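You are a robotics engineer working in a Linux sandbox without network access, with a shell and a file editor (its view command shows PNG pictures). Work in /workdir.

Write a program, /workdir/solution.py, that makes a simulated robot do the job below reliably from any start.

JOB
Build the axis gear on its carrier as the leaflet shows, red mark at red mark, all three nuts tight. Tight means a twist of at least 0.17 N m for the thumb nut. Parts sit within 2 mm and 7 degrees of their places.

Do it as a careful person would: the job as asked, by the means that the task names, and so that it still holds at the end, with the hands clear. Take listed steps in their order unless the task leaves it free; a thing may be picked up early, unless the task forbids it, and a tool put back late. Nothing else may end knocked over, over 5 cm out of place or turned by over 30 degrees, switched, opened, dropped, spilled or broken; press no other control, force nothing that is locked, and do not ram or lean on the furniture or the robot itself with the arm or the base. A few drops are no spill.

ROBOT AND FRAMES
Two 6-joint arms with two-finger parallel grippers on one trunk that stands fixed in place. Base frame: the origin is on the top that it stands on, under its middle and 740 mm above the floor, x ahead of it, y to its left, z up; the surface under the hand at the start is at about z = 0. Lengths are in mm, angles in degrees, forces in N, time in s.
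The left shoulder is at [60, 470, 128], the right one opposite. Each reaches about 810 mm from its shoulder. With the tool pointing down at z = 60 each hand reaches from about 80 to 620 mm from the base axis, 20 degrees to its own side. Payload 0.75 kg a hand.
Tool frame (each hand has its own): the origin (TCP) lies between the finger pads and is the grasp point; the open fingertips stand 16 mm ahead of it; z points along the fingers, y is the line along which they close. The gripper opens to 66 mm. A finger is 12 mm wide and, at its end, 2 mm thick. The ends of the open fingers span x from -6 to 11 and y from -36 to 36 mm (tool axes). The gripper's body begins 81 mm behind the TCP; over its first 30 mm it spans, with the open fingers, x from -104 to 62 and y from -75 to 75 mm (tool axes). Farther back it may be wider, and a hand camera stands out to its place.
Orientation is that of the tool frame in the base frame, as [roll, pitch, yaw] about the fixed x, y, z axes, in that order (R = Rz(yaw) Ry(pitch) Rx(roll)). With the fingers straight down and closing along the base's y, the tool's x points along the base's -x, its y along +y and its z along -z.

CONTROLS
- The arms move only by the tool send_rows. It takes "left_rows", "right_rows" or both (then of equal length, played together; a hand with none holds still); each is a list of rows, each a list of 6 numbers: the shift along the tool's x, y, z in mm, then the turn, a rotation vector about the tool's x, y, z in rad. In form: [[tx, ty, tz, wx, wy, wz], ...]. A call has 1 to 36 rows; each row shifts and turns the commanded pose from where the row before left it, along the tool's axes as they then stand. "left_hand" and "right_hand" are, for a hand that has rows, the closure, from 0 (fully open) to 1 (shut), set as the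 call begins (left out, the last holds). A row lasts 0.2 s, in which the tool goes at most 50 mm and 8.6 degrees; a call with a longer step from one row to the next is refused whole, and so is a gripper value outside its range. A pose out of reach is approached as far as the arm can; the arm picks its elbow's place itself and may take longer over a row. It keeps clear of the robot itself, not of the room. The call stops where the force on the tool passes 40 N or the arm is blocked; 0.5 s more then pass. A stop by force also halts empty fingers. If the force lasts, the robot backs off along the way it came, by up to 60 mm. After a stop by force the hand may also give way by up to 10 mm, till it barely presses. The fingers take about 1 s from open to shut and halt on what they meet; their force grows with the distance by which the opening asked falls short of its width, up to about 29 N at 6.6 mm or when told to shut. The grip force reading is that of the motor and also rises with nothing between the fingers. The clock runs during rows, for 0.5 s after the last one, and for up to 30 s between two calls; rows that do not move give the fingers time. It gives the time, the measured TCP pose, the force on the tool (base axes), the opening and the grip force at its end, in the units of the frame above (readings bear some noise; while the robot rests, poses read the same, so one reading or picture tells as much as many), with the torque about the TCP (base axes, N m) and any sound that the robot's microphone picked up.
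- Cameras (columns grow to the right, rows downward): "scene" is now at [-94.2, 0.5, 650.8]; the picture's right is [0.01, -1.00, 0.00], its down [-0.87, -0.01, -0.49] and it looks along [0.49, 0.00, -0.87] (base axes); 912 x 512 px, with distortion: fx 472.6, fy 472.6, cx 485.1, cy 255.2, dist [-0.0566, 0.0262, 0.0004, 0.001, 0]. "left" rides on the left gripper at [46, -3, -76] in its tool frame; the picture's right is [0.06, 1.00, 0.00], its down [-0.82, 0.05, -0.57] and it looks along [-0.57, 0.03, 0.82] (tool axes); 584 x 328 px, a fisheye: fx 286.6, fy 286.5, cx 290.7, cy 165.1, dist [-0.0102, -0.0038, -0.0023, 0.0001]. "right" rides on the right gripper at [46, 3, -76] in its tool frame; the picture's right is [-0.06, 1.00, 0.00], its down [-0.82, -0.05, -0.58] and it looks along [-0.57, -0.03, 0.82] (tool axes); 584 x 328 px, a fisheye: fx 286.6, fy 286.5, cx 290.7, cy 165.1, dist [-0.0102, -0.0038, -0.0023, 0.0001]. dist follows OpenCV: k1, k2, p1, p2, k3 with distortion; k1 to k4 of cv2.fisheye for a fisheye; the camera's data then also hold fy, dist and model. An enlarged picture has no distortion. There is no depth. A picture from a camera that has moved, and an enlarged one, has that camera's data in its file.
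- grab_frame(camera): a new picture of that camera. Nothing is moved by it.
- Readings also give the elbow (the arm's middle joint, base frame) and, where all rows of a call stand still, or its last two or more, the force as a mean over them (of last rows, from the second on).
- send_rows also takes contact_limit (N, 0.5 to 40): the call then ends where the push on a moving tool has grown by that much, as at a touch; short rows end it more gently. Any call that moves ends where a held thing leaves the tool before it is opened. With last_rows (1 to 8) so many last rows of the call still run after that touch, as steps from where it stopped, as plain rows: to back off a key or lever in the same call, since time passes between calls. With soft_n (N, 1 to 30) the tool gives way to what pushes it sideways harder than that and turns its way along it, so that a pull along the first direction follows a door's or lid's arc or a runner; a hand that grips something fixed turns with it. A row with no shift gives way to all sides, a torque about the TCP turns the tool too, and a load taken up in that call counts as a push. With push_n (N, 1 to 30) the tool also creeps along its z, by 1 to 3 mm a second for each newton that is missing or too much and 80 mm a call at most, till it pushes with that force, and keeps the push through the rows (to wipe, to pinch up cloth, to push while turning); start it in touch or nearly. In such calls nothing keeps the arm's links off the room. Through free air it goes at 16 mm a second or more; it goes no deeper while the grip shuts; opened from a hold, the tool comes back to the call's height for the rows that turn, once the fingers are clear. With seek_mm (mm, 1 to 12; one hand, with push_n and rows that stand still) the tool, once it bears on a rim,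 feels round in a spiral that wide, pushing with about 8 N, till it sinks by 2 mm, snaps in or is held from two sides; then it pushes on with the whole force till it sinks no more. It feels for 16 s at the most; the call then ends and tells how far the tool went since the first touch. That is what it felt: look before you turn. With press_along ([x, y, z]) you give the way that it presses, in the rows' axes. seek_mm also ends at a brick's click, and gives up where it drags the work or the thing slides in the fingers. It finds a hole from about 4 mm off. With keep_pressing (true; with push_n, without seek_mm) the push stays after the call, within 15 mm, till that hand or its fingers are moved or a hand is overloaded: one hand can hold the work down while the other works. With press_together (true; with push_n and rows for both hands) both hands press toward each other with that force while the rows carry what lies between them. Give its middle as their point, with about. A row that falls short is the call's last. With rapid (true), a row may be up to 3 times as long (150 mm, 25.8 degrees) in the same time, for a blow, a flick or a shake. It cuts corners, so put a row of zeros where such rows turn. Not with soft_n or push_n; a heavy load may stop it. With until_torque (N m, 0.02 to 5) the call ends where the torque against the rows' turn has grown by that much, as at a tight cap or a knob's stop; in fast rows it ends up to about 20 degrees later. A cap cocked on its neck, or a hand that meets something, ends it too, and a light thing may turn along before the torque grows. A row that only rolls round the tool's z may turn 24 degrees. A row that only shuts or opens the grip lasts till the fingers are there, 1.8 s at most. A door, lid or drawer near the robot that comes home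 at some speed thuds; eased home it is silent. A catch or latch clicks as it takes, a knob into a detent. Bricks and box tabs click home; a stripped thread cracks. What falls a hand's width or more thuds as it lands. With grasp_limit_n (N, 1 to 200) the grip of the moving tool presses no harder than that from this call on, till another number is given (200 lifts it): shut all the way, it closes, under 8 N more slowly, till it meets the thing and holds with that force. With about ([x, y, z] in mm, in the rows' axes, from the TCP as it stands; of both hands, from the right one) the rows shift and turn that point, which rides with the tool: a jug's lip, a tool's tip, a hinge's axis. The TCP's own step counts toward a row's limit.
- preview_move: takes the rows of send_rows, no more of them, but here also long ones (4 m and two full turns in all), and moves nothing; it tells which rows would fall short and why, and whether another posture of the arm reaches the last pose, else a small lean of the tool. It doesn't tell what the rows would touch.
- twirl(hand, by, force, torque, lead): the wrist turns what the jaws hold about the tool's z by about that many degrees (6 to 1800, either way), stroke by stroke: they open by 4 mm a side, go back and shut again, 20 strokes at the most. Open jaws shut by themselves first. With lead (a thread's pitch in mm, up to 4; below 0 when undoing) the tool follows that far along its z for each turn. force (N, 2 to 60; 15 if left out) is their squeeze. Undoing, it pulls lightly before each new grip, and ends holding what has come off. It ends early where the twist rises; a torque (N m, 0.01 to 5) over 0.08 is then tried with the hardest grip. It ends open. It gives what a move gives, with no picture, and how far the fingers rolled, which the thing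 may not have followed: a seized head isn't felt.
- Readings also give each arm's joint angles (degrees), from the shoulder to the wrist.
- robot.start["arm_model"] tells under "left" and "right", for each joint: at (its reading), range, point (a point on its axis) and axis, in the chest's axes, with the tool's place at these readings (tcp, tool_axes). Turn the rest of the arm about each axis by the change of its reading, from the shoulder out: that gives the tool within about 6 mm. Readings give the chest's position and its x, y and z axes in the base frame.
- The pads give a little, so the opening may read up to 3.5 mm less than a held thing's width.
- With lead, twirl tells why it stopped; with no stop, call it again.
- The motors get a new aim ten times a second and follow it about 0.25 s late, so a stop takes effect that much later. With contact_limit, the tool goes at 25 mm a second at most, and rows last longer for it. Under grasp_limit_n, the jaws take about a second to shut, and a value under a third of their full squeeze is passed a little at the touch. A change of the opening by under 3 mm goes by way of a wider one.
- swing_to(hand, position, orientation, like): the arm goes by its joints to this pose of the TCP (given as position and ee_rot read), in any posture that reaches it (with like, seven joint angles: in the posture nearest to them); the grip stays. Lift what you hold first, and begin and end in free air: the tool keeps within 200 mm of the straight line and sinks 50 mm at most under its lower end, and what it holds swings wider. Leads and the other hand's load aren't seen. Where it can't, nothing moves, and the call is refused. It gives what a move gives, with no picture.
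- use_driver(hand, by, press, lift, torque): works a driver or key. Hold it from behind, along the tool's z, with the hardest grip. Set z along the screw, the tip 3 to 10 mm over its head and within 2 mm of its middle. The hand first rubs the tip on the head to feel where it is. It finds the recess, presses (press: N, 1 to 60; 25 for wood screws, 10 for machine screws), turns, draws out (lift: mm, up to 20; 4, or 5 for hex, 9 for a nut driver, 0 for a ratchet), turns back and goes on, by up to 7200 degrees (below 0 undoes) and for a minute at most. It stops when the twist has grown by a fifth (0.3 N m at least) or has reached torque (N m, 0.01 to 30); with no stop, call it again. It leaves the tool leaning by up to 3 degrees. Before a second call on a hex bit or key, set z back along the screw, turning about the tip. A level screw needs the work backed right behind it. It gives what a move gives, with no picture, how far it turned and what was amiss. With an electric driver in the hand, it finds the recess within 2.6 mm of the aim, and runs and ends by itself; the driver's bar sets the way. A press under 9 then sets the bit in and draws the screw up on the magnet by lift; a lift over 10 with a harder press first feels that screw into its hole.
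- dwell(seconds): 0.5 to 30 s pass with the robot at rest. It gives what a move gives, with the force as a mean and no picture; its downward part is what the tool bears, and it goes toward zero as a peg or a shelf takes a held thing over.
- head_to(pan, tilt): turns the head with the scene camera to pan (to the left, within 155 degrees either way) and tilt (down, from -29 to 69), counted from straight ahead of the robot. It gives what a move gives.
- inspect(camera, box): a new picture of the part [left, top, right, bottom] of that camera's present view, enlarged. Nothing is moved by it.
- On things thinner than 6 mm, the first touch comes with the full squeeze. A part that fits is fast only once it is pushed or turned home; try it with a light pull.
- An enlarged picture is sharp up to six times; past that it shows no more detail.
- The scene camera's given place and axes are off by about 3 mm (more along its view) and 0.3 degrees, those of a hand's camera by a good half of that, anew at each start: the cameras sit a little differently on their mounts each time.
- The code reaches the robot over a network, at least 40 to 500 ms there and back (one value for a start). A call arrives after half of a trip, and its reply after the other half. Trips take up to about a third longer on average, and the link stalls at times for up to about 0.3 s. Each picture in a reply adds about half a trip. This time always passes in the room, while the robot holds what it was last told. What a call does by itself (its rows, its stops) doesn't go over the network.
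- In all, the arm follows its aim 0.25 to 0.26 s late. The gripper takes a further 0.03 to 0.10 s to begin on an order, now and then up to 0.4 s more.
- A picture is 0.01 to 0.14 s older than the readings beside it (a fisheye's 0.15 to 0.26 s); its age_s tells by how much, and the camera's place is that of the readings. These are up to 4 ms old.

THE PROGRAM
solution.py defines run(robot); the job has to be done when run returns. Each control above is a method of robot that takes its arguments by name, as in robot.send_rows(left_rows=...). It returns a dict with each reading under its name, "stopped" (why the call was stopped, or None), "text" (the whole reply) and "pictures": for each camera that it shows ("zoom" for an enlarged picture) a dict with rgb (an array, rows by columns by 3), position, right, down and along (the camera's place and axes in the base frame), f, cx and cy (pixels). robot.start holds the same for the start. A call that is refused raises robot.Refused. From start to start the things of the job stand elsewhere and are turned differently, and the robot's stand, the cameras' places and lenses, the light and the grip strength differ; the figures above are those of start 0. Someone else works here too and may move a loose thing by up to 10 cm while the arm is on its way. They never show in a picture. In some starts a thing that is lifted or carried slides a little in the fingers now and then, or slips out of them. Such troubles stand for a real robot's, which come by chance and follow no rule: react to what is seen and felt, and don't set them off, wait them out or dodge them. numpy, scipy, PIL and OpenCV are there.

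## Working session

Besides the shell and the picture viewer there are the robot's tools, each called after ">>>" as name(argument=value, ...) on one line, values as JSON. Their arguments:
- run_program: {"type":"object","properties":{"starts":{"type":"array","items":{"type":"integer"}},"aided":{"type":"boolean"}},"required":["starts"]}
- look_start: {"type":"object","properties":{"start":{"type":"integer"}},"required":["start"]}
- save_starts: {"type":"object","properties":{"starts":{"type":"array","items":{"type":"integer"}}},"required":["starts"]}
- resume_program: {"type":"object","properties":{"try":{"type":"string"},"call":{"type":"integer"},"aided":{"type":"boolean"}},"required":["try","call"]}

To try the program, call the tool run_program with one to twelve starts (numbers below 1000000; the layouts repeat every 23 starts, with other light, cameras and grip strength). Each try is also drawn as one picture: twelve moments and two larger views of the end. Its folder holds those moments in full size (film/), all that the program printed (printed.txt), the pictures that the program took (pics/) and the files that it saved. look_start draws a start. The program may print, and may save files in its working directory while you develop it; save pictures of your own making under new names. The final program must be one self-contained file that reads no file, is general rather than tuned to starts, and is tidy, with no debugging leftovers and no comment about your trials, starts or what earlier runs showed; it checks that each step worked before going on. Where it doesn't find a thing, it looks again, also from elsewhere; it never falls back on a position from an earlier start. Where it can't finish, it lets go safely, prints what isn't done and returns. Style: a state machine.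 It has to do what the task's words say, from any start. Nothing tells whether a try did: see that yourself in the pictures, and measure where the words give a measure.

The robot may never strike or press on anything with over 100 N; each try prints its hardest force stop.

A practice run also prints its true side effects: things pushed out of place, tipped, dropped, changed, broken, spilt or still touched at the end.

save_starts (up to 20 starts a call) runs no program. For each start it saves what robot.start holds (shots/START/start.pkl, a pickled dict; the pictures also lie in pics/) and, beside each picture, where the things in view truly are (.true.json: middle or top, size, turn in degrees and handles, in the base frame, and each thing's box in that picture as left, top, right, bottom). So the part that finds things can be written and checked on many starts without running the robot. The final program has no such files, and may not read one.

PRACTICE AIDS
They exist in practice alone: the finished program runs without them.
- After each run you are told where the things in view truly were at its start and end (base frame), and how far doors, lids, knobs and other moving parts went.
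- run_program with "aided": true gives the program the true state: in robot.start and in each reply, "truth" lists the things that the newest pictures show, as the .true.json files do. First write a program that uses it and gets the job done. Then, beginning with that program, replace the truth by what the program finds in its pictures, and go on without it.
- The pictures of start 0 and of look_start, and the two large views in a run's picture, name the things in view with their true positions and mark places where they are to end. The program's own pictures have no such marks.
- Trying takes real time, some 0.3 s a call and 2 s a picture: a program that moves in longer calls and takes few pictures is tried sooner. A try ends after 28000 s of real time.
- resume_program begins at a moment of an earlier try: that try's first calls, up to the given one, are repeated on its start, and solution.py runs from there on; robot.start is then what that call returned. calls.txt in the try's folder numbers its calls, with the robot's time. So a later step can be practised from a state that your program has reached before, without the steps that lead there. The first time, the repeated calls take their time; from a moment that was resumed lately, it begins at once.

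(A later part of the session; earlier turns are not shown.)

```bash
cd /workdir/src; cat f_arm.py g_plan.py
```

```text
# ---------------------------------------------------------------- arms

UPPER_ARM, FOREARM, HAND_LENGTH = float(np.hypot(300, 60)), 300.0, 200.0
KINK = bearing([300, 60])
JOINT_RANGE = np.array([[-170, -98, 24, -60, 15, -166], [170, 66, 170, 60, 120, 166]], float)
JAW = 66.0
DOWNWARD = np.diag([-1.0, 1.0, -1.0])
STILL = [0.0] * 6
RUN_UP = np.array([0.85, 1.0, 1.0, -1.3, 1.2, 1.6])
SAG = np.array([[0, 0, 0], [0.03, -0.9, 0], [-0.75, 0.35, 0], [0, 0, 0.2], [0.2, -0.4, 0], [0, 0, 0]])
DRAG = np.array([0.22, 0.35, 0.48, 0.15, 0.2, 0.3])
DOUBT = 1.5


# Cross-sections of a finger: z, x from and to, and y from and to (outward from its pad).
FINGER = np.array([[15.5, -0.5, 9.7, 0, 2], [0, -5.5, 12, 0, 8], [-20, -13, 17, 1.5, 17], [-43, -22, 23, 4, 24],
                   [-55, -26, 28, 6, 27], [-72, -26, 28, 6, 27]])


def finger_section(z, side, opening, margin=0.0):
    """Corners, in the tool frame, of a finger's cross-section."""
    x0, x1, y0, y1 = (np.interp(-z, -FINGER[:, 0], FINGER[:, k]) + margin * (-1) ** k for k in (1, 2, 3, 4))
    return np.array([[x, side * (opening / 2 + y), z] for x, y in ((x0, y0), (x1, y0), (x1, y1), (x0, y1))])


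def tool_pose(place, yaw=0.0, lean=0.0):
    """Fingers down, the camera looking along yaw; lean swings the fingertips that way."""
    return frame(place, turn([0, 0, yaw]) @ turn([0, -lean, 0]) @ DOWNWARD)


def raised(T, height):
    return frame(T[:3, 3] + UP * height, T[:3, :3])


def lag(q, way):
    """How far the command must lie beyond joints q that arrive briskly from the given side."""
    reach = UPPER_ARM * np.sin(np.radians(q[1] + KINK)) + FOREARM * np.sin(np.radians(q[1] + q[2]))
    return SAG @ [1, reach / 500, q[3] / 30] + DRAG * way


class Arm:
    """One arm. Joint vectors are in the motors' readings; poses are true ones unless called read."""
    ERROR_SPREAD = np.array([0.7, 0.7, 0.7, 3, 3, 3, 6, 6, 4, 2, 2, 2, 0.25, 0.25, 0.25])

    def __init__(self, robot, side):
        self.robot, self.side = robot, side
        self.sign = 1 if side == 'right' else -1
        self.shoulder = SHOULDERS[side]
        self.errors = np.zeros(15)
        self.sightings = []
        self.take(robot.start)
        self.lens = robot.start['pictures'][side]
        self.mount = inv(self.read) @ View(self.lens).T
        self.closure, self.wall, self.habit = 0.0, np.inf, np.zeros(6)
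        self.lose_track()

    # kinematics

    def forward(self, q):
        s = self.sign
        base = turn([0, 0, s * q[0]])
        fore = base @ turn([0, q[1] + q[2], 0])
        hand = fore @ turn([0, 0, s * q[3]]) @ turn([0, q[4], 0]) @ turn([0, 0, s * q[5]])
        elbow = self.shoulder + base @ turn([0, q[1] + KINK, 0])[:, 2] * UPPER_ARM
        return frame(elbow + fore[:, 2] * FOREARM + hand[:, 2] * HAND_LENGTH, hand)

    def backward(self, T):
        """Joints of the elbow-up posture at T, or None."""
        wrist = T[:3, 3] - HAND_LENGTH * T[:3, 2] - self.shoulder
        cosine = (wrist @ wrist - UPPER_ARM ** 2 - FOREARM ** 2) / (2 * UPPER_ARM * FOREARM)
        if cosine > 1:
            return None
        bend = np.arccos(cosine)
        upper = bearing([wrist[2], norm(wrist[:2])]) - bearing([UPPER_ARM + FOREARM * cosine, FOREARM * np.sin(bend)])
        q = [bearing(wrist), upper - KINK, np.degrees(bend) + KINK]
        hand = (turn([0, 0, q[0]]) @ turn([0, q[1] + q[2], 0])).T @ T[:3, :3]
        q += [bearing(hand[:, 2]), np.degrees(np.arccos(hand[2, 2])), bearing([-hand[2, 0], hand[2, 1]])]
        return np.array(q) * [self.sign, 1, 1, self.sign, 1, self.sign]

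    def pose_at(self, q, errors=None):
        errors = self.errors if errors is None else errors
        return frame(errors[6:9]) @ self.forward(q + errors[:6])

    def camera_at(self, q, errors=None):
        errors = self.errors if errors is None else errors
        return nudge(self.pose_at(q, errors) @ self.mount, errors[9:])

    def joints_for(self, T, roll=None):
        """Joints that bring the tool to T (or to its place and axis, with this roll); None if out of range."""
        q = self.backward(frame(-self.errors[6:9]) @ T)
        if q is None:
            return None
        q -= self.errors[:6]
        q[5] = wrap(q[5]) if roll is None else roll
        return q if self.allows(q) else None

    def allows(self, q):
        """Whether the joints are in range and the elbow keeps off the wall at this arm's side."""
        elbow = abs(self.shoulder[1]) - UPPER_ARM * np.sin(np.radians(q[1] + KINK)) * np.sin(np.radians(q[0]))
        return elbow < self.wall - 55 and ((q >= JOINT_RANGE[0]) & (q <= JOINT_RANGE[1])).all()

    @property
    def pose(self):
        return self.pose_at(self.q)

    # readings

    def take(self, reply):
        side = self.side
        self.reply, self.width, self.push = reply, reply[side + '_grip_width'], reply[side + '_contact_force'][2]
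        axes = Rotation.from_euler('xyz', reply[side + '_ee_rot'], degrees=True).as_matrix()
        self.read = frame(reply[side + '_position'], axes)
        q = np.delete(reply[side + '_joint angles'], 2)
        T = self.forward(q)
        J = np.stack([step_between(T, self.forward(q + d)) / 0.01 for d in np.eye(6) * 0.01], 1)
        self.q = q + np.linalg.solve(J.T @ J + np.eye(6), J.T @ step_between(T, self.read))

    def look(self, place, radius):
        """A picture of the hand camera once the arm is at rest, enlarged to a ball of that radius."""
        self.take(self.robot.dwell(seconds=0.5))
        lens = View(self.lens)
        lens.T = self.camera_at(self.q)
        view = View(self.robot.inspect(camera=self.side, box=lens.box(place, radius))['pictures']['zoom'])
        view.q, view.offset = self.q, inv(self.forward(self.q) @ self.mount) @ view.T
        view.T = self.camera_at(view.q) @ view.offset
        for side in (-1, 1):
            for levels in ((16.5, 0), (0, -20), (-20, -43), (-43, -55, -62)):
                view.cover(carry(self.pose, np.vstack([finger_section(z, side, self.width, 0.8) for z in levels])))
        return view

    def calibrate(self, view, seen, base):
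        """Improves the arm's errors by a view that shows the base, whose pose is known, at the pose seen."""
        self.sightings.append((view.q, view.offset @ inv(view.T) @ seen))

        def misfit(errors):
            steps = [step_between(base, self.camera_at(q, errors) @ T) for q, T in self.sightings[-24:]]
            return np.r_[np.ravel(steps / np.array([0.5, 0.5, 0.7, 0.2, 0.2, 0.2])), errors / self.ERROR_SPREAD]
        self.errors = least_squares(misfit, self.errors, loss='soft_l1', f_scale=2.0, max_nfev=12).x

    # moves

    def solve(self, T, roll=None):
        q = self.joints_for(T, roll)
        if q is None:
            raise Trouble('a pose is out of reach')
        return q

    def line(self, start, goal, stride):
        """Joint vectors along the straight line from one to another, with a shorter first and last step."""
        A, B = self.pose_at(start), self.pose_at(goal)
        swing = max(norm(step_between(A, B)[3:]), np.abs(goal - start)[[0, 5]].max())
        steps = max(norm(B[:3, 3] - A[:3, 3]) / stride, swing / min(stride / 2.5, 18))
        shares = np.r_[0.5, np.ones(int(steps)), 0.5] if steps > 0.6 else np.ones(1)
        path = []
        for k in np.cumsum(shares)[:-1] / shares.sum():
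            z = unit(A[:3, 2] * (1 - k) + B[:3, 2] * k)
            y = unit(np.cross(z, [1, 0, 0]))
            T = frame(A[:3, 3] * (1 - k) + B[:3, 3] * k, np.c_[np.cross(y, z), y, z])
            between = start * (1 - k) + goal * k
            q = self.joints_for(T, between[5])
            path.append(between if q is None else q)
        return path + [goal]

    def path(self, poses, stride, start=None):
        """Joint vectors through the poses in straight lines, with a pause at each corner."""
        path = [self.aim if start is None else start]
        for q in map(self.solve, poses):
            if np.abs(q - path[-1]).max() > 0.01:
                path += path[1:][-1:] + self.line(path[-1], q, stride)
        return path[1:] or path

    def swoop(self, goal, rise, stride, beyond=0.0):
        """A path from rise above the goal down through it, on which each joint always arrives from the same side."""
        heights = np.linspace(rise, -beyond, max(3, int((rise + beyond) / stride) + 1) + 1)
        down, bottom = np.array([self.solve(raised(goal, height)) for height in heights]), self.solve(goal)
        idle = np.abs(bottom - down[0]) < 0.6
        down[:, idle] = bottom[idle]
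        here = self.pose_at(self.aim)
        short = goal[2, 3] + rise - here[2, 3]
        up = self.path([raised(here, short)], 25.0) if short > 3 else []
        return up + [down[0] - idle * RUN_UP * k for k in (1, 1, 0.67, 0.33)] + list(down)

    def stroke(self, T, roll, stride, hop=0.0):
        """A path on which the hand rolls to that angle, clockwise from above, as it goes to T, hopping if told to."""
        count = int(abs(self.sign * roll - self.aim[5]) / stride) + 1
        start, path = self.pose_at(self.aim), []
        for k in np.arange(1, count + 1) / count:
            place = start[:3, 3] * (1 - k) + T[:3, 3] * k + UP * hop * min(1, 4 * k, 4 * (1 - k))
            path.append(self.solve(frame(place, T[:3, :3]), self.aim[5] * (1 - k) + self.sign * roll * k))
        return path

    def rows(self, path):
        """Rows that lead the joints along the path, each commanded ahead by its lag."""
        rows = []
        for q in path:
            self.way = np.where(np.abs(q - self.aim) > 0.04, np.sign(q - self.aim), self.way)
            self.aim = q
            goal = self.forward(q + lag(q, self.way) + self.trim)
            step = step_between(self.command, goal)
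            for left in range(int(max(norm(step[:3]) / 120, norm(step[3:]) / 24)) + 1, 0, -1):
                step = step_between(self.command, goal) / left
                rows.append([*map(float, step[:3]), *map(float, np.radians(step[3:]))])
                self.command = nudge(self.command, step)
        return rows

    def open_to(self, opening):
        """Sets the opening that the next call begins with."""
        self.closure = float(np.clip(1 - opening / JAW, 0, 1))

    def play(self, rows, **options):
        """Plays the rows. Tells whether nothing stopped them."""
        for first in range(0, len(rows), 36):
            orders = {self.side + '_rows': rows[first:first + 36], self.side + '_hand': self.closure}
            self.take(self.robot.send_rows(**orders, **options))
            if self.reply['stopped'] or 'out of reach' in self.reply['text']:
                self.lose_track()
                return False
        return True

    def follow(self, path, **options):
        self.parked = False
        rows = self.rows(path)
        long = any(norm(np.array(row[:3])) > 49 or norm(np.array(row[3:])) > 0.147 for row in rows)
        return self.play(rows, rapid=bool(long), **options)

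    def go(self, path):
        if not self.follow(path):
            raise Trouble(f'the {self.side} arm was stopped: {self.reply["stopped"]}')

    def grip(self, opening):
        self.open_to(opening)
        self.play([STILL])

    def lose_track(self):
        """Takes the command to be where the arm stands, after a call that left it unknown."""
        self.command, self.way, self.on_track, self.parked = self.read, np.zeros(6), False, False
        self.aim = np.clip(self.q, JOINT_RANGE[0] + 1, JOINT_RANGE[1] - 1)
        self.forget()

    def regain_track(self):
        """Makes the command known again by naming a pose outright. The hand must be in free air."""
        T = self.forward(self.aim + lag(self.aim, self.way))
        angles = Rotation.from_matrix(T[:3, :3]).as_euler('xyz', degrees=True)
        self.take(self.robot.swing_to(hand=self.side, position=T[:3, 3].tolist(), orientation=angles.tolist(),
                                      like=np.insert(self.aim, 2, 0).tolist()))
        self.command, self.on_track = T, True

    def miss(self, point):
        """How far a point of the tool has come to rest from its aim."""
        return carry(self.pose, point) - carry(self.pose_at(self.aim), point)

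    def forget(self, doubt=DOUBT):
        """Drops the trim, which holds for one place only; doubt is how far the next miss counts against its scatter."""
        self.trim, self.doubt = self.habit, doubt

    def mend(self):
        """Takes what the joints fell short of their aim into the next command, and a share of it into all later ones."""
        short, gain = self.aim - self.q, self.doubt / (self.doubt + 1)
        if self.doubt == DOUBT:
            self.habit = self.habit + 0.3 * np.clip(short, -1, 1)
        self.trim, self.doubt = self.trim + gain * short, gain + 0.15
# ---------------------------------------------------------------- grips and ways

TIP = FINGER[0, 0]
PAD = np.array([4.5, 0, TIP - 5])
CRUISE = 64.0
PALM = np.vstack([level(grid(28, 73, 15) + [-2, 0], -69), level(grid(10, 22, 12) + [52, 0], -65),
                  level(grid(35, 45, 18) + [-69, 0], -81), level(resample(rectangle(90, 76) + [-15, 0], 20)[0], -105)]
                 + [level(circle(55, count=16), z) for z in (-150, -200, -240)])


@functools.lru_cache(None)
def hand_points(opening):
    """Points on the outside of the hand, in the tool frame."""
    sections = [finger_section(z, side, opening) for z in (TIP, 10, 4, -3, -10, -18, -27, -36, -46, -57) for side in (-1, 1)]
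    return np.vstack([PALM] + sections + [level(resample(section[:, :2], 7, 4)[0], section[0, 2]) for section in sections])


def clearance(points, posts, far=30.0):
    """The least distance of the points from the posts."""
    low, high = points.min(0) - far, points.max(0) + far
    posts = posts[((posts[:, :2] + posts[:, 2:3] > low[:2]) & (posts[:, :2] - posts[:, 2:3] < high[:2])).all(1)
                  & (posts[:, 3] > low[2])]
    points = points[points[:, 2] < posts[:, 3].max(initial=-far) + far]
    beside = norm(points[:, None, :2] - posts[:, :2]) - posts[:, 2]
    above = points[:, 2:] - posts[:, 3]
    return np.where((beside > 0) & (above > 0), np.hypot(beside, above), np.maximum(beside, above)).min(initial=far)


class Grip:
    """A way to hold a part: the tool's pose T in the part's frame, with the fingertips depth below its top."""

    def __init__(self, kind, width, opening, depth, point=MIDDLE, yaw=0, lean=0, pad=4.5):
        self.width, self.opening, self.lean, self.depth = width, opening, lean, depth
        T = tool_pose(MIDDLE, yaw, lean)
        tips = carry(T, finger_section(TIP, 1, 0))[:, 2].min()
        self.T = frame(np.r_[(point - carry(T, [pad, 0, TIP - depth / 2]))[:2], kind.height - depth - tips], T[:3, :3])


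LEANS = (0, -10, 10, -20, 20, -30, 30)
STEEP_LEANS = (-25, -33, -41, 42, 50)
GRIPS = {
    RING: [Grip(RING, 5, 14, 9.5, heading(a) * 65, a + side, lean)
           for a in range(0, 360, 20) for side in (-90, 90) for lean in LEANS[:5]],
    SLEEVE: [Grip(SLEEVE, 13.9, 25, 14, lean=lean, pad=4) for lean in LEANS],
    PIN: [Grip(PIN, 11.9, 23, 15, lean=lean, pad=4) for lean in LEANS],
    COVER: [Grip(COVER, 22, 34, 12, yaw=yaw, lean=lean) for yaw in range(0, 120, 20) for lean in LEANS],
    NUT: [Grip(NUT, 21.8, 33, 10, lean=lean, pad=4 * bool(lean)) for lean in LEANS],
    **{cam: [Grip(cam, 25.6, 37, 7.5, yaw=yaw, lean=lean) for yaw in range(0, 360, 30) for lean in LEANS]
       for cam in (GOLD_CAM, BLACK_CAM)},
    **{disc: [Grip(disc, 31, 42, 7.5, heading(0) * 14, yaw, lean) for yaw in (0, 180) for lean in LEANS[:5]]
       for disc in (BLUE_DISC, RED_DISC)},
    **{kind: [Grip(kind, width, width + 13, depth, heading(0) * along, 180 * (lean > 0), lean) for lean in STEEP_LEANS]
       for kind, width, depth, along in ((LYING_SLEEVE, 13.9, 12, 6), (LYING_PIN, 11.9, 10.5, 9), (LYING_NUT, 21.8, 18, 8))},
    INVERTED_NUT: [Grip(INVERTED_NUT, 13.9, 30, 13, lean=lean) for lean in STEEP_LEANS]}

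# Heights over the base of a part's underside: where it first meets something, and where it is let go.
ENTRY = {RING: BOSS_Z, GOLD_CAM: SHAFT_Z, BLACK_CAM: SHAFT_Z, BLUE_DISC: BOSS_Z + 10, RED_DISC: BOSS_Z + 20,
         SLEEVE: STUD_Z, PIN: BOSS_Z + 20, COVER: STUD_Z, NUT: STUD_Z}
LET_GO = {RING: SEAT_Z, GOLD_CAM: 59, BLACK_CAM: 59, BLUE_DISC: BOSS_Z, RED_DISC: BOSS_Z + 10,
          SLEEVE: BOSS_Z + 5, PIN: SEAT_Z + 6, COVER: COVER_Z, NUT: STUD_Z - 4}


def turns(kind):
    """The turns about its axis that leave a part the same."""
    return [frame(yaw=a) for a in np.arange(0, 360, 360 if kind is RING else kind.period or 15)]


def awkwardness(arm, T, opening, posts, top, wanted):
    """What speaks against bringing the tool down to T from the height top: infinite if it cannot be done."""
    if abs(T[2, 1]) > 0.2 or T[2, 2] > -0.3:
        return np.inf
    q, above = arm.joints_for(T), arm.joints_for(raised(T, max(top - T[2, 3], 25)))
    if q is None or above is None or abs(q[5]) > 158:
        return np.inf
    room = min(clearance(carry(T, hand_points(opening)), posts), carry(T, PALM)[:, 2].min() - 4)
    if room < 1:
        return np.inf
    return 16 * max(0, 1 - room / wanted) ** 2 + (max(0, 55 - above[2]) / 15) ** 2 + (q[3] / 25) ** 2 + (q[5] / 200) ** 2


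class Plan:
    """One carry of a part: by which arm and grip, with which turn of it, and to which pose.

    A relay ends on the table, where the part is then the thing rest.
    """

    def __init__(self, arm, part, grip, taking, goal, cost, rest=None):
        self.arm, self.part, self.grip, self.taking = arm, part, grip, taking
        self.goal, self.cost, self.rest = goal, cost, rest


def best_pose(arm, grip, poses, opening, posts, top, wanted):
    """The least awkward of the part's poses for that grip, with its cost."""
    return min(((awkwardness(arm, T @ grip.T, opening, posts, top, wanted), T) for T in poses), key=lambda option: option[0])


def pickups(room, arms, part):
    """Every arm and grip that can take the part, with the cost and the turn, the cheapest first."""
    posts, found = room.posts(part), []
    poses = [part.T @ turned for turned in turns(part.kind)]
    for arm in arms:
        for grip in GRIPS[part.kind]:
            cost, T = best_pose(arm, grip, poses, grip.opening, posts, part.place[2] + 70, 8)
            if cost < np.inf:
                cost += (grip.lean / 20) ** 2 + 4 * room.mishaps.count((arm, grip))
                found.append((cost, arm, grip, inv(part.T) @ T))
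    return sorted(found, key=lambda way: way[0])


def plan_fitting(room, part, seat, ways):
    """The best carry of the part straight to its seat, or None."""
    kind, posts, plans = part.kind, room.posts(part), []
    if kind in FALLEN:
        return None
    poses = [raised(seat, LET_GO[kind] - seat[2, 3]) @ turned for turned in turns(kind)]
    for cost, arm, grip, taking in ways:
        if not (kind is NUT and grip.lean):
            more, T = best_pose(arm, grip, poses, grip.width + 5, posts, 105 + grip.T[2, 3], 5)
            reach = norm(seat[:2, 3] - arm.shoulder[:2])
            more += (grip.lean / 15) ** 2 + (reach / 400) ** 2 + (kind is NUT) * (max(0, reach - 530) / 8) ** 2
            plans.append(Plan(arm, part, grip, taking, raised(T, seat[2, 3] - T[2, 3]), cost + more))
    return min((plan for plan in plans if plan.cost < np.inf), key=lambda plan: plan.cost, default=None)


def plan_relay(room, arms, part, seat, ways):
    """The best carry of the part to a free spot, upright or nearer to it, from where the work can go on; or None."""
    kind, righted, posts = part.kind, part.kind.righted, room.posts(part)
    fitter = min(arms, key=lambda arm: norm(seat[:3, 3] - arm.shoulder))
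    places = level(grid(150, 330, 20) + [270, 0])
    free = np.array([(norm(posts[:, :2] - place[:2]) - posts[:, 2]).min() for place in places]) - righted.radius
    plans = []
    for cost, arm, grip, taking in ways[:6]:
        strain = sum((np.maximum(norm(places - other.shoulder) - 430, 0) / 60) ** 2 for other in (arm, fitter))
        merit = strain + (np.maximum(45 - free, 0) / 12) ** 2 + np.where(free < 12, np.inf, 0)
        for _ in range(8 if kind in FALLEN else 3):
            k = merit.argmin()
            for yaw in range(0, 360 if righted is RING else int(righted.period), 45) or [0]:
                rest = Thing(righted, frame(places[k], yaw=yaw))
                poses = [rest.T @ righted.pose @ turned @ inv(kind.pose) for turned in turns(kind.part)]
                more, T = best_pose(arm, grip, poses, grip.opening, posts, 70, 8)
                plans.append(Plan(arm, part, grip, taking, T, cost + more + merit[k], rest))
            merit[norm(places - places[k]) < 50] = np.inf
    done = []
    for plan in sorted((plan for plan in plans if plan.cost < np.inf), key=lambda plan: plan.cost)[:12]:
        with room.moved(part, plan.rest):
            onward = pickups(room, arms, plan.rest)
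            fitting = plan_fitting(room, plan.rest, seat, onward)
        if fitting or (onward and kind in FALLEN):
            plan.cost += 4 + (fitting.cost if fitting else onward[0][0] + 20)
            done.append(plan)
        if len(done) == 3:
            break
    return min(done, key=lambda plan: plan.cost, default=None)


def reachable_height(arm, T, height):
    """T raised to that height, or as near to it as the arm reaches."""
    for rise in np.arange(height - T[2, 3], 0, -10):
        if arm.joints_for(raised(T, rise)) is not None:
            return raised(T, rise)
    return T


def clear_of_pole(T):
    return frame(unit(T[:3, 3] * [1, 1, 0]) * max(0, 160 - norm(T[:2, 3]))) @ T


def route(arm, start, goal, points, posts):
    """Poses that lead the hand, whose outside the points are, up, across and down to the goal."""
    best = (2.0, None)
    hub = tool_pose([290, -170 * arm.sign, 0], 50 * arm.sign)
    floors = [max(T[2, 3], T[2, 3] + CRUISE - carry(T, points)[:, 2].min()) for T in (start, goal)]
    rises = sorted(((a, b) for a in (0, 25, 50, 90, 140) for b in (0, 25, 50, 90, 140)), key=sum)
    for vias in ([], [hub]):
        for rise in rises:
            first, last = (reachable_height(arm, T, floor + more) for T, floor, more in zip((start, goal), floors, rise))
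            poses = [first, clear_of_pole(first), *(raised(T, max(floors) + max(rise)) for T in vias), clear_of_pole(last), last]
            corners = [arm.joints_for(T) for T in poses]
            if any(q is None for q in corners):
                continue
            room = 14.0
            for q in (q for a, b in zip(corners, corners[1:]) for q in arm.line(a, b, 25.0)):
                room = min(room, clearance(carry(arm.pose_at(q), points), posts, 14.0) * arm.allows(q))
                if room < best[0] + 1:
                    break
            else:
                best = room, poses + [goal]
                if room >= 13:
                    return best[1]
    if best[1] is None:
        raise Trouble('no free way leads there')
    return best[1]


def free_rise(T, points, posts, least):
    """How far above T the hand is free to sway."""
    low = posts[posts[:, 3] < 150]
    return next(rise for rise in np.arange(least, least + 300, 4) if clearance(carry(raised(T, rise), points), low, 9.0) > 8)
```

```bash
cd /workdir/src; cat h_job.py
```

```text
# ---------------------------------------------------------------- the job

PATIENCE = 10
YAW_PLAY = {RING: 1.3, BLUE_DISC: 3.0, RED_DISC: 3.0}
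LEAD, STROKE, TWIST = 1.25, 155.0, 0.25
NUT_GRIP_Z = NUT_Z + NUT.height - 8.5 + TIP


def viewpoint(place, distance, yaw, lean):
    """A tool pose from which the hand camera looks at the place."""
    return nudge(tool_pose(place, yaw, lean), [0.5 * distance, 0, -0.866 * distance, 0, 0, 0])


def parking(arm):
    return tool_pose(arm.shoulder + heading(5 * arm.sign) * 300 + UP * 85, 5 * arm.sign)


class Job:
    """The state machine. Each state is a method that returns the next one.

    While a part is in the hand, held is its pose in the tool frame. Seen is the base's pose as the arm at work sees it.
    """

    def __init__(self, robot):
        self.robot, self.room = robot, Room()
        self.arms = [Arm(robot, side) for side in SHOULDERS]
        self.steps = list(STEPS)
        self.plan = self.held = self.seen = None
        self.at_seat = self.tight = False
        self.troubles, self.rise = 0, 0.0

    def run(self, state):
        while state:
            try:
                state = state()
            except (Trouble, self.robot.Refused) as trouble:
                print('trouble:', trouble)
                self.troubles += 1
                state = self.recover if self.troubles < PATIENCE + 4 else self.let_go if state != self.let_go else None

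    @property
    def arm(self):
        return self.plan.arm

    @property
    def kind(self):
        return self.plan.part.kind

    # moving

    def outside(self, arm):
        """Points on the hand and on what it holds."""
        points = hand_points(round(max(arm.width, JAW * (1 - arm.closure)) + 2))
        if self.held is None or arm is not self.arm:
            return points
        part = self.kind.shape.points
        return np.vstack([points, carry(self.held, part[::len(part) // 150 + 1])])

    def travel(self, arm, goal):
        """Takes the hand up, across and down to the goal. A part is eased off its place first."""
        loaded = self.held is not None and arm is self.arm
        start = arm.pose_at(arm.aim)
        ease = (45 if norm(start[:2, 3] - self.room.base.place[:2]) < 90 else 12) * loaded + 20 * (not arm.on_track)
        start = reachable_height(arm, start, start[2, 3] + ease)
        poses = route(arm, start, goal, self.outside(arm), self.room.posts(self.plan.part if loaded else None))
        first = arm.path([start], 8.0) if ease else []
        if not arm.on_track:
            arm.go(first or [arm.aim])
            arm.regain_track()
            first = []
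        heavy = loaded and self.kind is RING
        arm.forget(20.0 if heavy else DOUBT)
        arm.go(first + arm.path(poses, 35.0 if heavy else 50.0 if loaded else 70.0, *first[-1:]))

    def park(self, but=None):
        for arm in self.arms:
            if arm is not but and not arm.parked:
                self.travel(arm, parking(arm))
                arm.parked = True

    def settle(self, goal, rise, point, tolerance):
        """Comes down on the goal, and again till the tool's point stops within the tolerance of it or meets something."""
        arm = self.arm
        for _ in range(3):
            arm.go(arm.swoop(goal, rise, max(8.0, rise / 5)))
            shift = arm.miss(point)
            if shift[2] > 2 and arm.push > 12:
                break
            arm.mend()
            if norm(shift) < tolerance:
                break

    # measuring

    def seat(self):
        """The pose of the present step's seat; the pins' seats go with the ring."""
        kind, place = self.steps[0]
        if kind is PIN:
            return self.room.built[0].T @ frame(place - UP * SEAT_Z)
        return self.room.base.T @ frame(place)

    def on_its_stud(self, part):
        return part.kind is NUT and norm(part.place[:2] - self.seat()[:2, 3]) < 3

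    def grasp_pose(self):
        return self.plan.part.T @ self.plan.taking @ self.plan.grip.T

    def assembly_bodies(self):
        return [(shape, self.seen @ pose) for shape, pose in self.room.assembly()]

    def measure_assembly(self, view, T):
        """Finds the assembly in a view that also shows the part at T."""
        fit = Fit([view], self.room.assembly(), self.seen, [2, 2, 1.5, 0.4, 0.4, 1], [(self.kind.shape, T)], (2, 1, 0.5, 0.25))
        self.seen = fit.T

    def find(self):
        """Measures the loose part with the hand camera. Tells whether it is there."""
        part, kind = self.plan.part, self.kind
        view = self.arm.look(part.middle, max(kind.radius, kind.height / 2) + 14)
        shifts = np.vstack([spots(10, 0.8) + UP * z for z in (-3, 0, 3, 7, 10)[:3 + 2 * (part.place[2] > 2)]])
        poses = spun(part.T, (0, -4, 4, -8, 8) if kind.period else [0])
        fit = best_fit(view, kind, poses, shifts, [3, 3, 2, 0.2, 0.2, 6], self.room.screens(part.place, 60, part))
        if fit.share > 0.4:
            part.T = upright(fit.T)
        if self.on_its_stud(part):
            self.measure_assembly(view, part.T)
        return fit.share > 0.4

    def study(self, others):
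        """Measures the held part, which may have slid between the pads. Gives the view if the part is seen."""
        arm, kind = self.arm, self.kind
        T = arm.pose @ self.held
        view = arm.look(carry(T, UP * kind.height / 4), max(kind.radius + 12, 52))
        pivot, T = arm.pose @ frame(PAD), arm.pose @ self.held
        poses = [nudge(pivot, [0, 0, 0, roll, pitch, 0]) @ inv(pivot) @ T for pitch in sorted(range(-15, 16, 3), key=abs)
                 for roll in ((0, -2, 2, -4, 4) if kind is RING else [0])]
        fit = best_fit(view, kind, poses, spots(12, 1)[:, :2] @ arm.pose[:3, [0, 2]].T, [2, 2, 2, 3, 3, 4], others)
        if fit.share > 0.3:
            self.held = inv(arm.pose) @ fit.T
            return view
        return None

    def take_aim(self):
        """Measures the held part and the assembly in one picture."""
        view = self.study(self.assembly_bodies())
        if view is None:
            raise Trouble(f'the {self.kind.name} is not seen in the hand')
        self.measure_assembly(view, self.arm.pose @ self.held)

    def tool_for(self, height, aside=MIDDLE):
        """The tool's pose that holds the part over its seat, with its underside at that height."""
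        goal = inv(self.room.base.T) @ self.plan.goal
        goal[2, 3] = height
        T = frame(aside) @ self.seen @ goal
        if not self.kind.period:
            T = T @ frame(yaw=yaw_of(self.plan.grip.T @ self.held))
        return T @ inv(self.held)

    def find_at_seat(self):
        """The pose of the part that was let go on or over its seat, or None if it is not seen there."""
        kind, base = self.kind, self.room.base.T
        view = self.arm.look(carry(self.plan.goal, UP * kind.height), max(kind.radius + 12, 52))
        seat = inv(base) @ self.plan.goal
        self.measure_assembly(view, self.seen @ seat)
        shifts = np.vstack([spots(3, 1) + UP * z for z in range(int(ENTRY[kind] - seat[2, 3]) + 3)])
        poses = spun(self.seen @ seat, (0, -3, 3, -6, 6, -10, 10) if kind.period else [0])
        fit = best_fit(view, kind, poses, shifts, [1, 1, 2, 1, 1, 4], self.assembly_bodies())
        T = fit.T
        if kind is RING:
            marked, plainness = turned_to_mark([view], T)
            T = marked if plainness > 0.3 else T
        return base @ inv(self.seen) @ T if fit.share > 0.42 else None

    # states

    def begin(self):
        for arm in self.arms[::-1]:
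            arm.regain_track()
            arm.go(arm.path([parking(arm)], 70.0))
            arm.parked = True
        self.robot.head_to(pan=0, tilt=62)
        return self.survey

    def survey(self):
        """Finds the things on the table with the scene camera."""
        self.park()
        self.robot.dwell(seconds=0.5)
        whole = View(self.robot.grab_frame(camera='scene')['pictures']['scene'])
        boxes = [whole.box(place, 0.17 * norm(place - whole.T[:3, 3]), 1.78) for place in Survey.TILES]
        tiles = [View(self.robot.inspect(camera='scene', box=box)['pictures']['zoom']) for box in boxes]
        survey = Survey(self.room, whole, tiles)
        survey.find_sides()
        survey.find_fixtures()
        survey.find_parts([kind for kind, _ in self.steps])
        survey.find_strangers()
        for arm in self.arms:
            arm.wall = self.room.sides[arm.side]
        return self.calibrate

    def calibrate(self):
        """Shows the base to each hand camera from several sides, to learn where the hand truly is."""
        base = self.room.base
        for arm in [arm for arm in self.arms[::-1] if len(arm.sightings) < 2]:
            self.park(but=arm)
            out = bearing(base.place - arm.shoulder)
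            for swing, lean in ((-65, 20), (-5, 5), (10, 28), (40, 10), (80, 25)):
                T = viewpoint(base.place + UP * 30, 135, out + swing * arm.sign, lean)
                if awkwardness(arm, T, JAW, self.room.posts(), 0, 30) < 12:
                    self.travel(arm, T)
                    view = arm.look(base.place + UP * 30, 125)
                    reach = 8 if arm.sightings else 36
                    for _, start in sweep(view, BASE.body, spun(base.T, range(-6, 7, 3)), spots(reach, 2.5), 2.5):
                        fit = Fit([view], BASE.body, start, [9, 9, 9, 5, 5, 5], widths=(4, 3, 2, 1, 0.5, 0.25))
                        if fit.share > 0.4:
                            arm.calibrate(view, fit.T, base.T)
        return self.choose

    def choose(self):
        """Plans the next carry. A part that sits badly on the base comes first."""
        if not self.steps or self.troubles >= PATIENCE:
            return self.finish
        room, kind, seat = self.room, self.steps[0][0], self.seat()
        parts = [thing for thing in room.loose if thing.kind.part is kind]
        parts = [thing for thing in parts if room.on_base(thing)] or parts
        for part in sorted(parts, key=lambda thing: norm(thing.place - seat[:3, 3])):
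            ways = pickups(room, self.arms, part)
            plans = [plan_fitting(room, part, seat, ways)]
            if (plans[0] is None or plans[0].cost > 14) and not self.on_its_stud(part):
                plans.append(plan_relay(room, self.arms, part, seat, ways))
            if any(plans):
                self.plan = min(filter(None, plans), key=lambda plan: plan.cost)
                return self.approach
        raise Trouble(f'no {kind.name} can be taken')

    def approach(self):
        arm, part, grip, room = self.arm, self.plan.part, self.plan.grip, self.room
        self.park(but=arm)
        self.seen, self.tight = room.base.T, False
        arm.open_to(grip.opening)
        rise = free_rise(self.grasp_pose(), hand_points(grip.opening), room.posts(), grip.depth + 16)
        self.travel(arm, raised(self.grasp_pose(), rise))
        if not self.find():
            room.mirages.append(part)
            room.loose.remove(part)
            raise Trouble(f'the {part.kind.name} is not where it was')
        return self.grasp

    def grasp(self):
        arm, plan = self.arm, self.plan
        grip, part = plan.grip, plan.part
        rise = free_rise(self.grasp_pose(), hand_points(grip.opening), self.room.posts(), grip.depth + 10)
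        self.settle(self.grasp_pose(), rise, PAD, 2.0)
        held = inv(arm.pose) @ part.T @ plan.taking
        held[1, 3] = inv(grip.T)[1, 3]
        arm.grip(0)
        if not -4.5 < arm.width - grip.width < 2:
            raise Trouble(f'the grip missed the {part.kind.name}')
        self.held = held
        return self.set_down if plan.rest else self.tighten if self.on_its_stud(part) else self.bring

    def bring(self):
        goal = self.tool_for(ENTRY[self.kind])
        self.rise = free_rise(goal, self.outside(self.arm), self.room.posts(self.plan.part), 20)
        self.travel(self.arm, raised(goal, self.rise))
        self.at_seat = True
        self.take_aim()
        return self.insert

    def insert(self):
        """Lowers the part into its seat. Where it meets a rim, it is lifted and tried again a little aside."""
        arm, kind = self.arm, self.kind
        aside, aimed = MIDDLE, 0
        for attempt in range(10):
            if not aimed:
                self.settle(self.tool_for(ENTRY[kind] + 4), self.rise - 4, self.held[:3, 3], 1.5)
                self.take_aim()
                aside, aimed = MIDDLE, 3
            search = heading(137 * attempt) * 0.15 * attempt * (attempt > 1)
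            arm.go(arm.swoop(self.tool_for(ENTRY[kind], aside + search), self.rise, 7.0, beyond=5))
            shift = arm.miss(self.held[:3, 3])
            if shift[2] > 2.5:
                aside, aimed = aside - 0.5 * (aside + shift) * [1, 1, 0], aimed - 1
                continue
            if kind is NUT:
                return self.tighten
            arm.go(arm.path([self.tool_for(LET_GO[kind] - 1, aside)], 6.0))
            if arm.miss(self.held[:3, 3])[2] < 4:
                return self.release
            aimed = 0
        raise Trouble(f'the {kind.name} does not go in')

    def tighten(self):
        """Runs the nut down by strokes of the wrist till the twist rises, and tries the twist again with a new grip."""
        arm = self.arm
        self.held, self.at_seat = None, True
        over = self.seen @ tool_pose(np.r_[self.steps[0][1][:2], NUT_GRIP_Z])
        T, pause = raised(arm.pose_at(arm.aim), -1.5), 0
        for _ in range(12):
            arm.open_to(0)
            turning = [arm.aim] * pause + arm.stroke(raised(T, -LEAD), STROKE, 23.0)
            if not arm.follow(turning, until_torque=TWIST):
                return self.prove
            arm.open_to(30)
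            arm.go([arm.aim] + arm.stroke(over, -STROKE, 23.0, hop=12))
            T, pause = over, 3
        raise Trouble('the thumb nut does not come tight')

    def prove(self):
        self.tight = True
        return self.release

    def release(self):
        arm = self.arm
        arm.grip(self.plan.grip.width + 7)
        self.held = None
        here = arm.pose_at(arm.aim)
        arm.forget()
        arm.go(arm.path([reachable_height(arm, here, max(125, here[2, 3] + 25))], 22.0))
        return self.check

    def check(self):
        """Measures the part on its seat, from other sides too if need be. One that sits badly is taken again."""
        arm, room, part, goal = self.arm, self.room, self.plan.part, self.plan.goal
        self.at_seat = False
        top, out = carry(goal, UP * self.kind.height), bearing(goal[:3, 3] - arm.shoulder)
        T = self.find_at_seat()
        for side in (viewpoint(top, 125, out + swing, 15) for swing in (0, 60, -60)):
            if T is None and awkwardness(arm, side, JAW, room.posts(), 0, 30) < 20:
                self.travel(arm, side)
                T = self.find_at_seat()
        if T is None:
            room.loose.remove(part)
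            raise Trouble(f'the {part.kind.name} is not on its seat')
        off = np.abs(step_between(goal, T))
        if norm(off[:2]) > 2 or off[2] > 2 or off[5] > YAW_PLAY.get(part.kind, 6.5) or (part.kind is NUT and not self.tight):
            print(f'trouble: the {part.kind.name} sits badly')
            part.T = upright(T)
            self.troubles += 1
            return self.choose
        part.T = upright(T, goal[2, 3])
        room.loose.remove(part)
        room.built.append(part)
        self.steps.pop(0)
        self.troubles, room.mishaps = 0, []
        return self.choose

    def set_down(self):
        """Stands the part on the table, for the other hand or for a better grip."""
        arm, plan, room = self.arm, self.plan, self.room
        goal = plan.goal @ plan.grip.T
        rise = free_rise(goal, self.outside(arm), room.posts(plan.part), 22)
        self.travel(arm, raised(goal, rise))
        self.study([])
        if awkwardness(arm, plan.goal @ inv(self.held), plan.grip.opening, room.posts(plan.part), 0, 8) < np.inf:
            goal = plan.goal @ inv(self.held)
        arm.go(arm.swoop(goal, rise, 7.0, beyond=1.5))
        self.held = None
        arm.grip(plan.grip.opening)
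        room.loose = [plan.rest if thing is plan.part else thing for thing in room.loose]
        arm.go(arm.path([raised(goal, rise + 6)], 12.0))
        return self.choose

    def recover(self):
        """Gets the hand empty and clear, and finds out how things stand."""
        plan, room = self.plan, self.room
        if room.base is None:
            return self.begin
        if plan is None:
            return self.survey
        room.mishaps.append((plan.arm, plan.grip))
        if self.held is not None and plan.arm.width > plan.grip.width - 5:
            self.at_seat = False
            home = Plan(plan.arm, plan.part, plan.grip, plan.taking, plan.part.T @ plan.taking, 0, plan.part)
            self.plan = plan_relay(room, self.arms, plan.part, self.seat(), [(0, plan.arm, plan.grip, plan.taking)]) or home
            return self.set_down
        if self.at_seat:
            return self.release
        self.held = None
        plan.arm.grip(plan.grip.opening)
        return self.survey

    def let_go(self):
        """The last resort: sets down what is held right where the hand is, and rises."""
        if self.plan:
            arm = self.arm
            if self.held is not None:
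                arm.play([[*(arm.read[2, :3] * -5), 0, 0, 0]] * 36, contact_limit=8)
            arm.grip(self.plan.grip.opening)
            arm.play([[*(arm.read[2, :3] * 10), 0, 0, 0]] * 6)

    def finish(self):
        self.park()


def run(robot):
    job = Job(robot)
    job.run(job.begin)
    if job.steps:
        print('not done:', ', '.join(kind.name for kind, _ in job.steps))
    else:
        print('done: all parts are seated and the nuts are tight')
```

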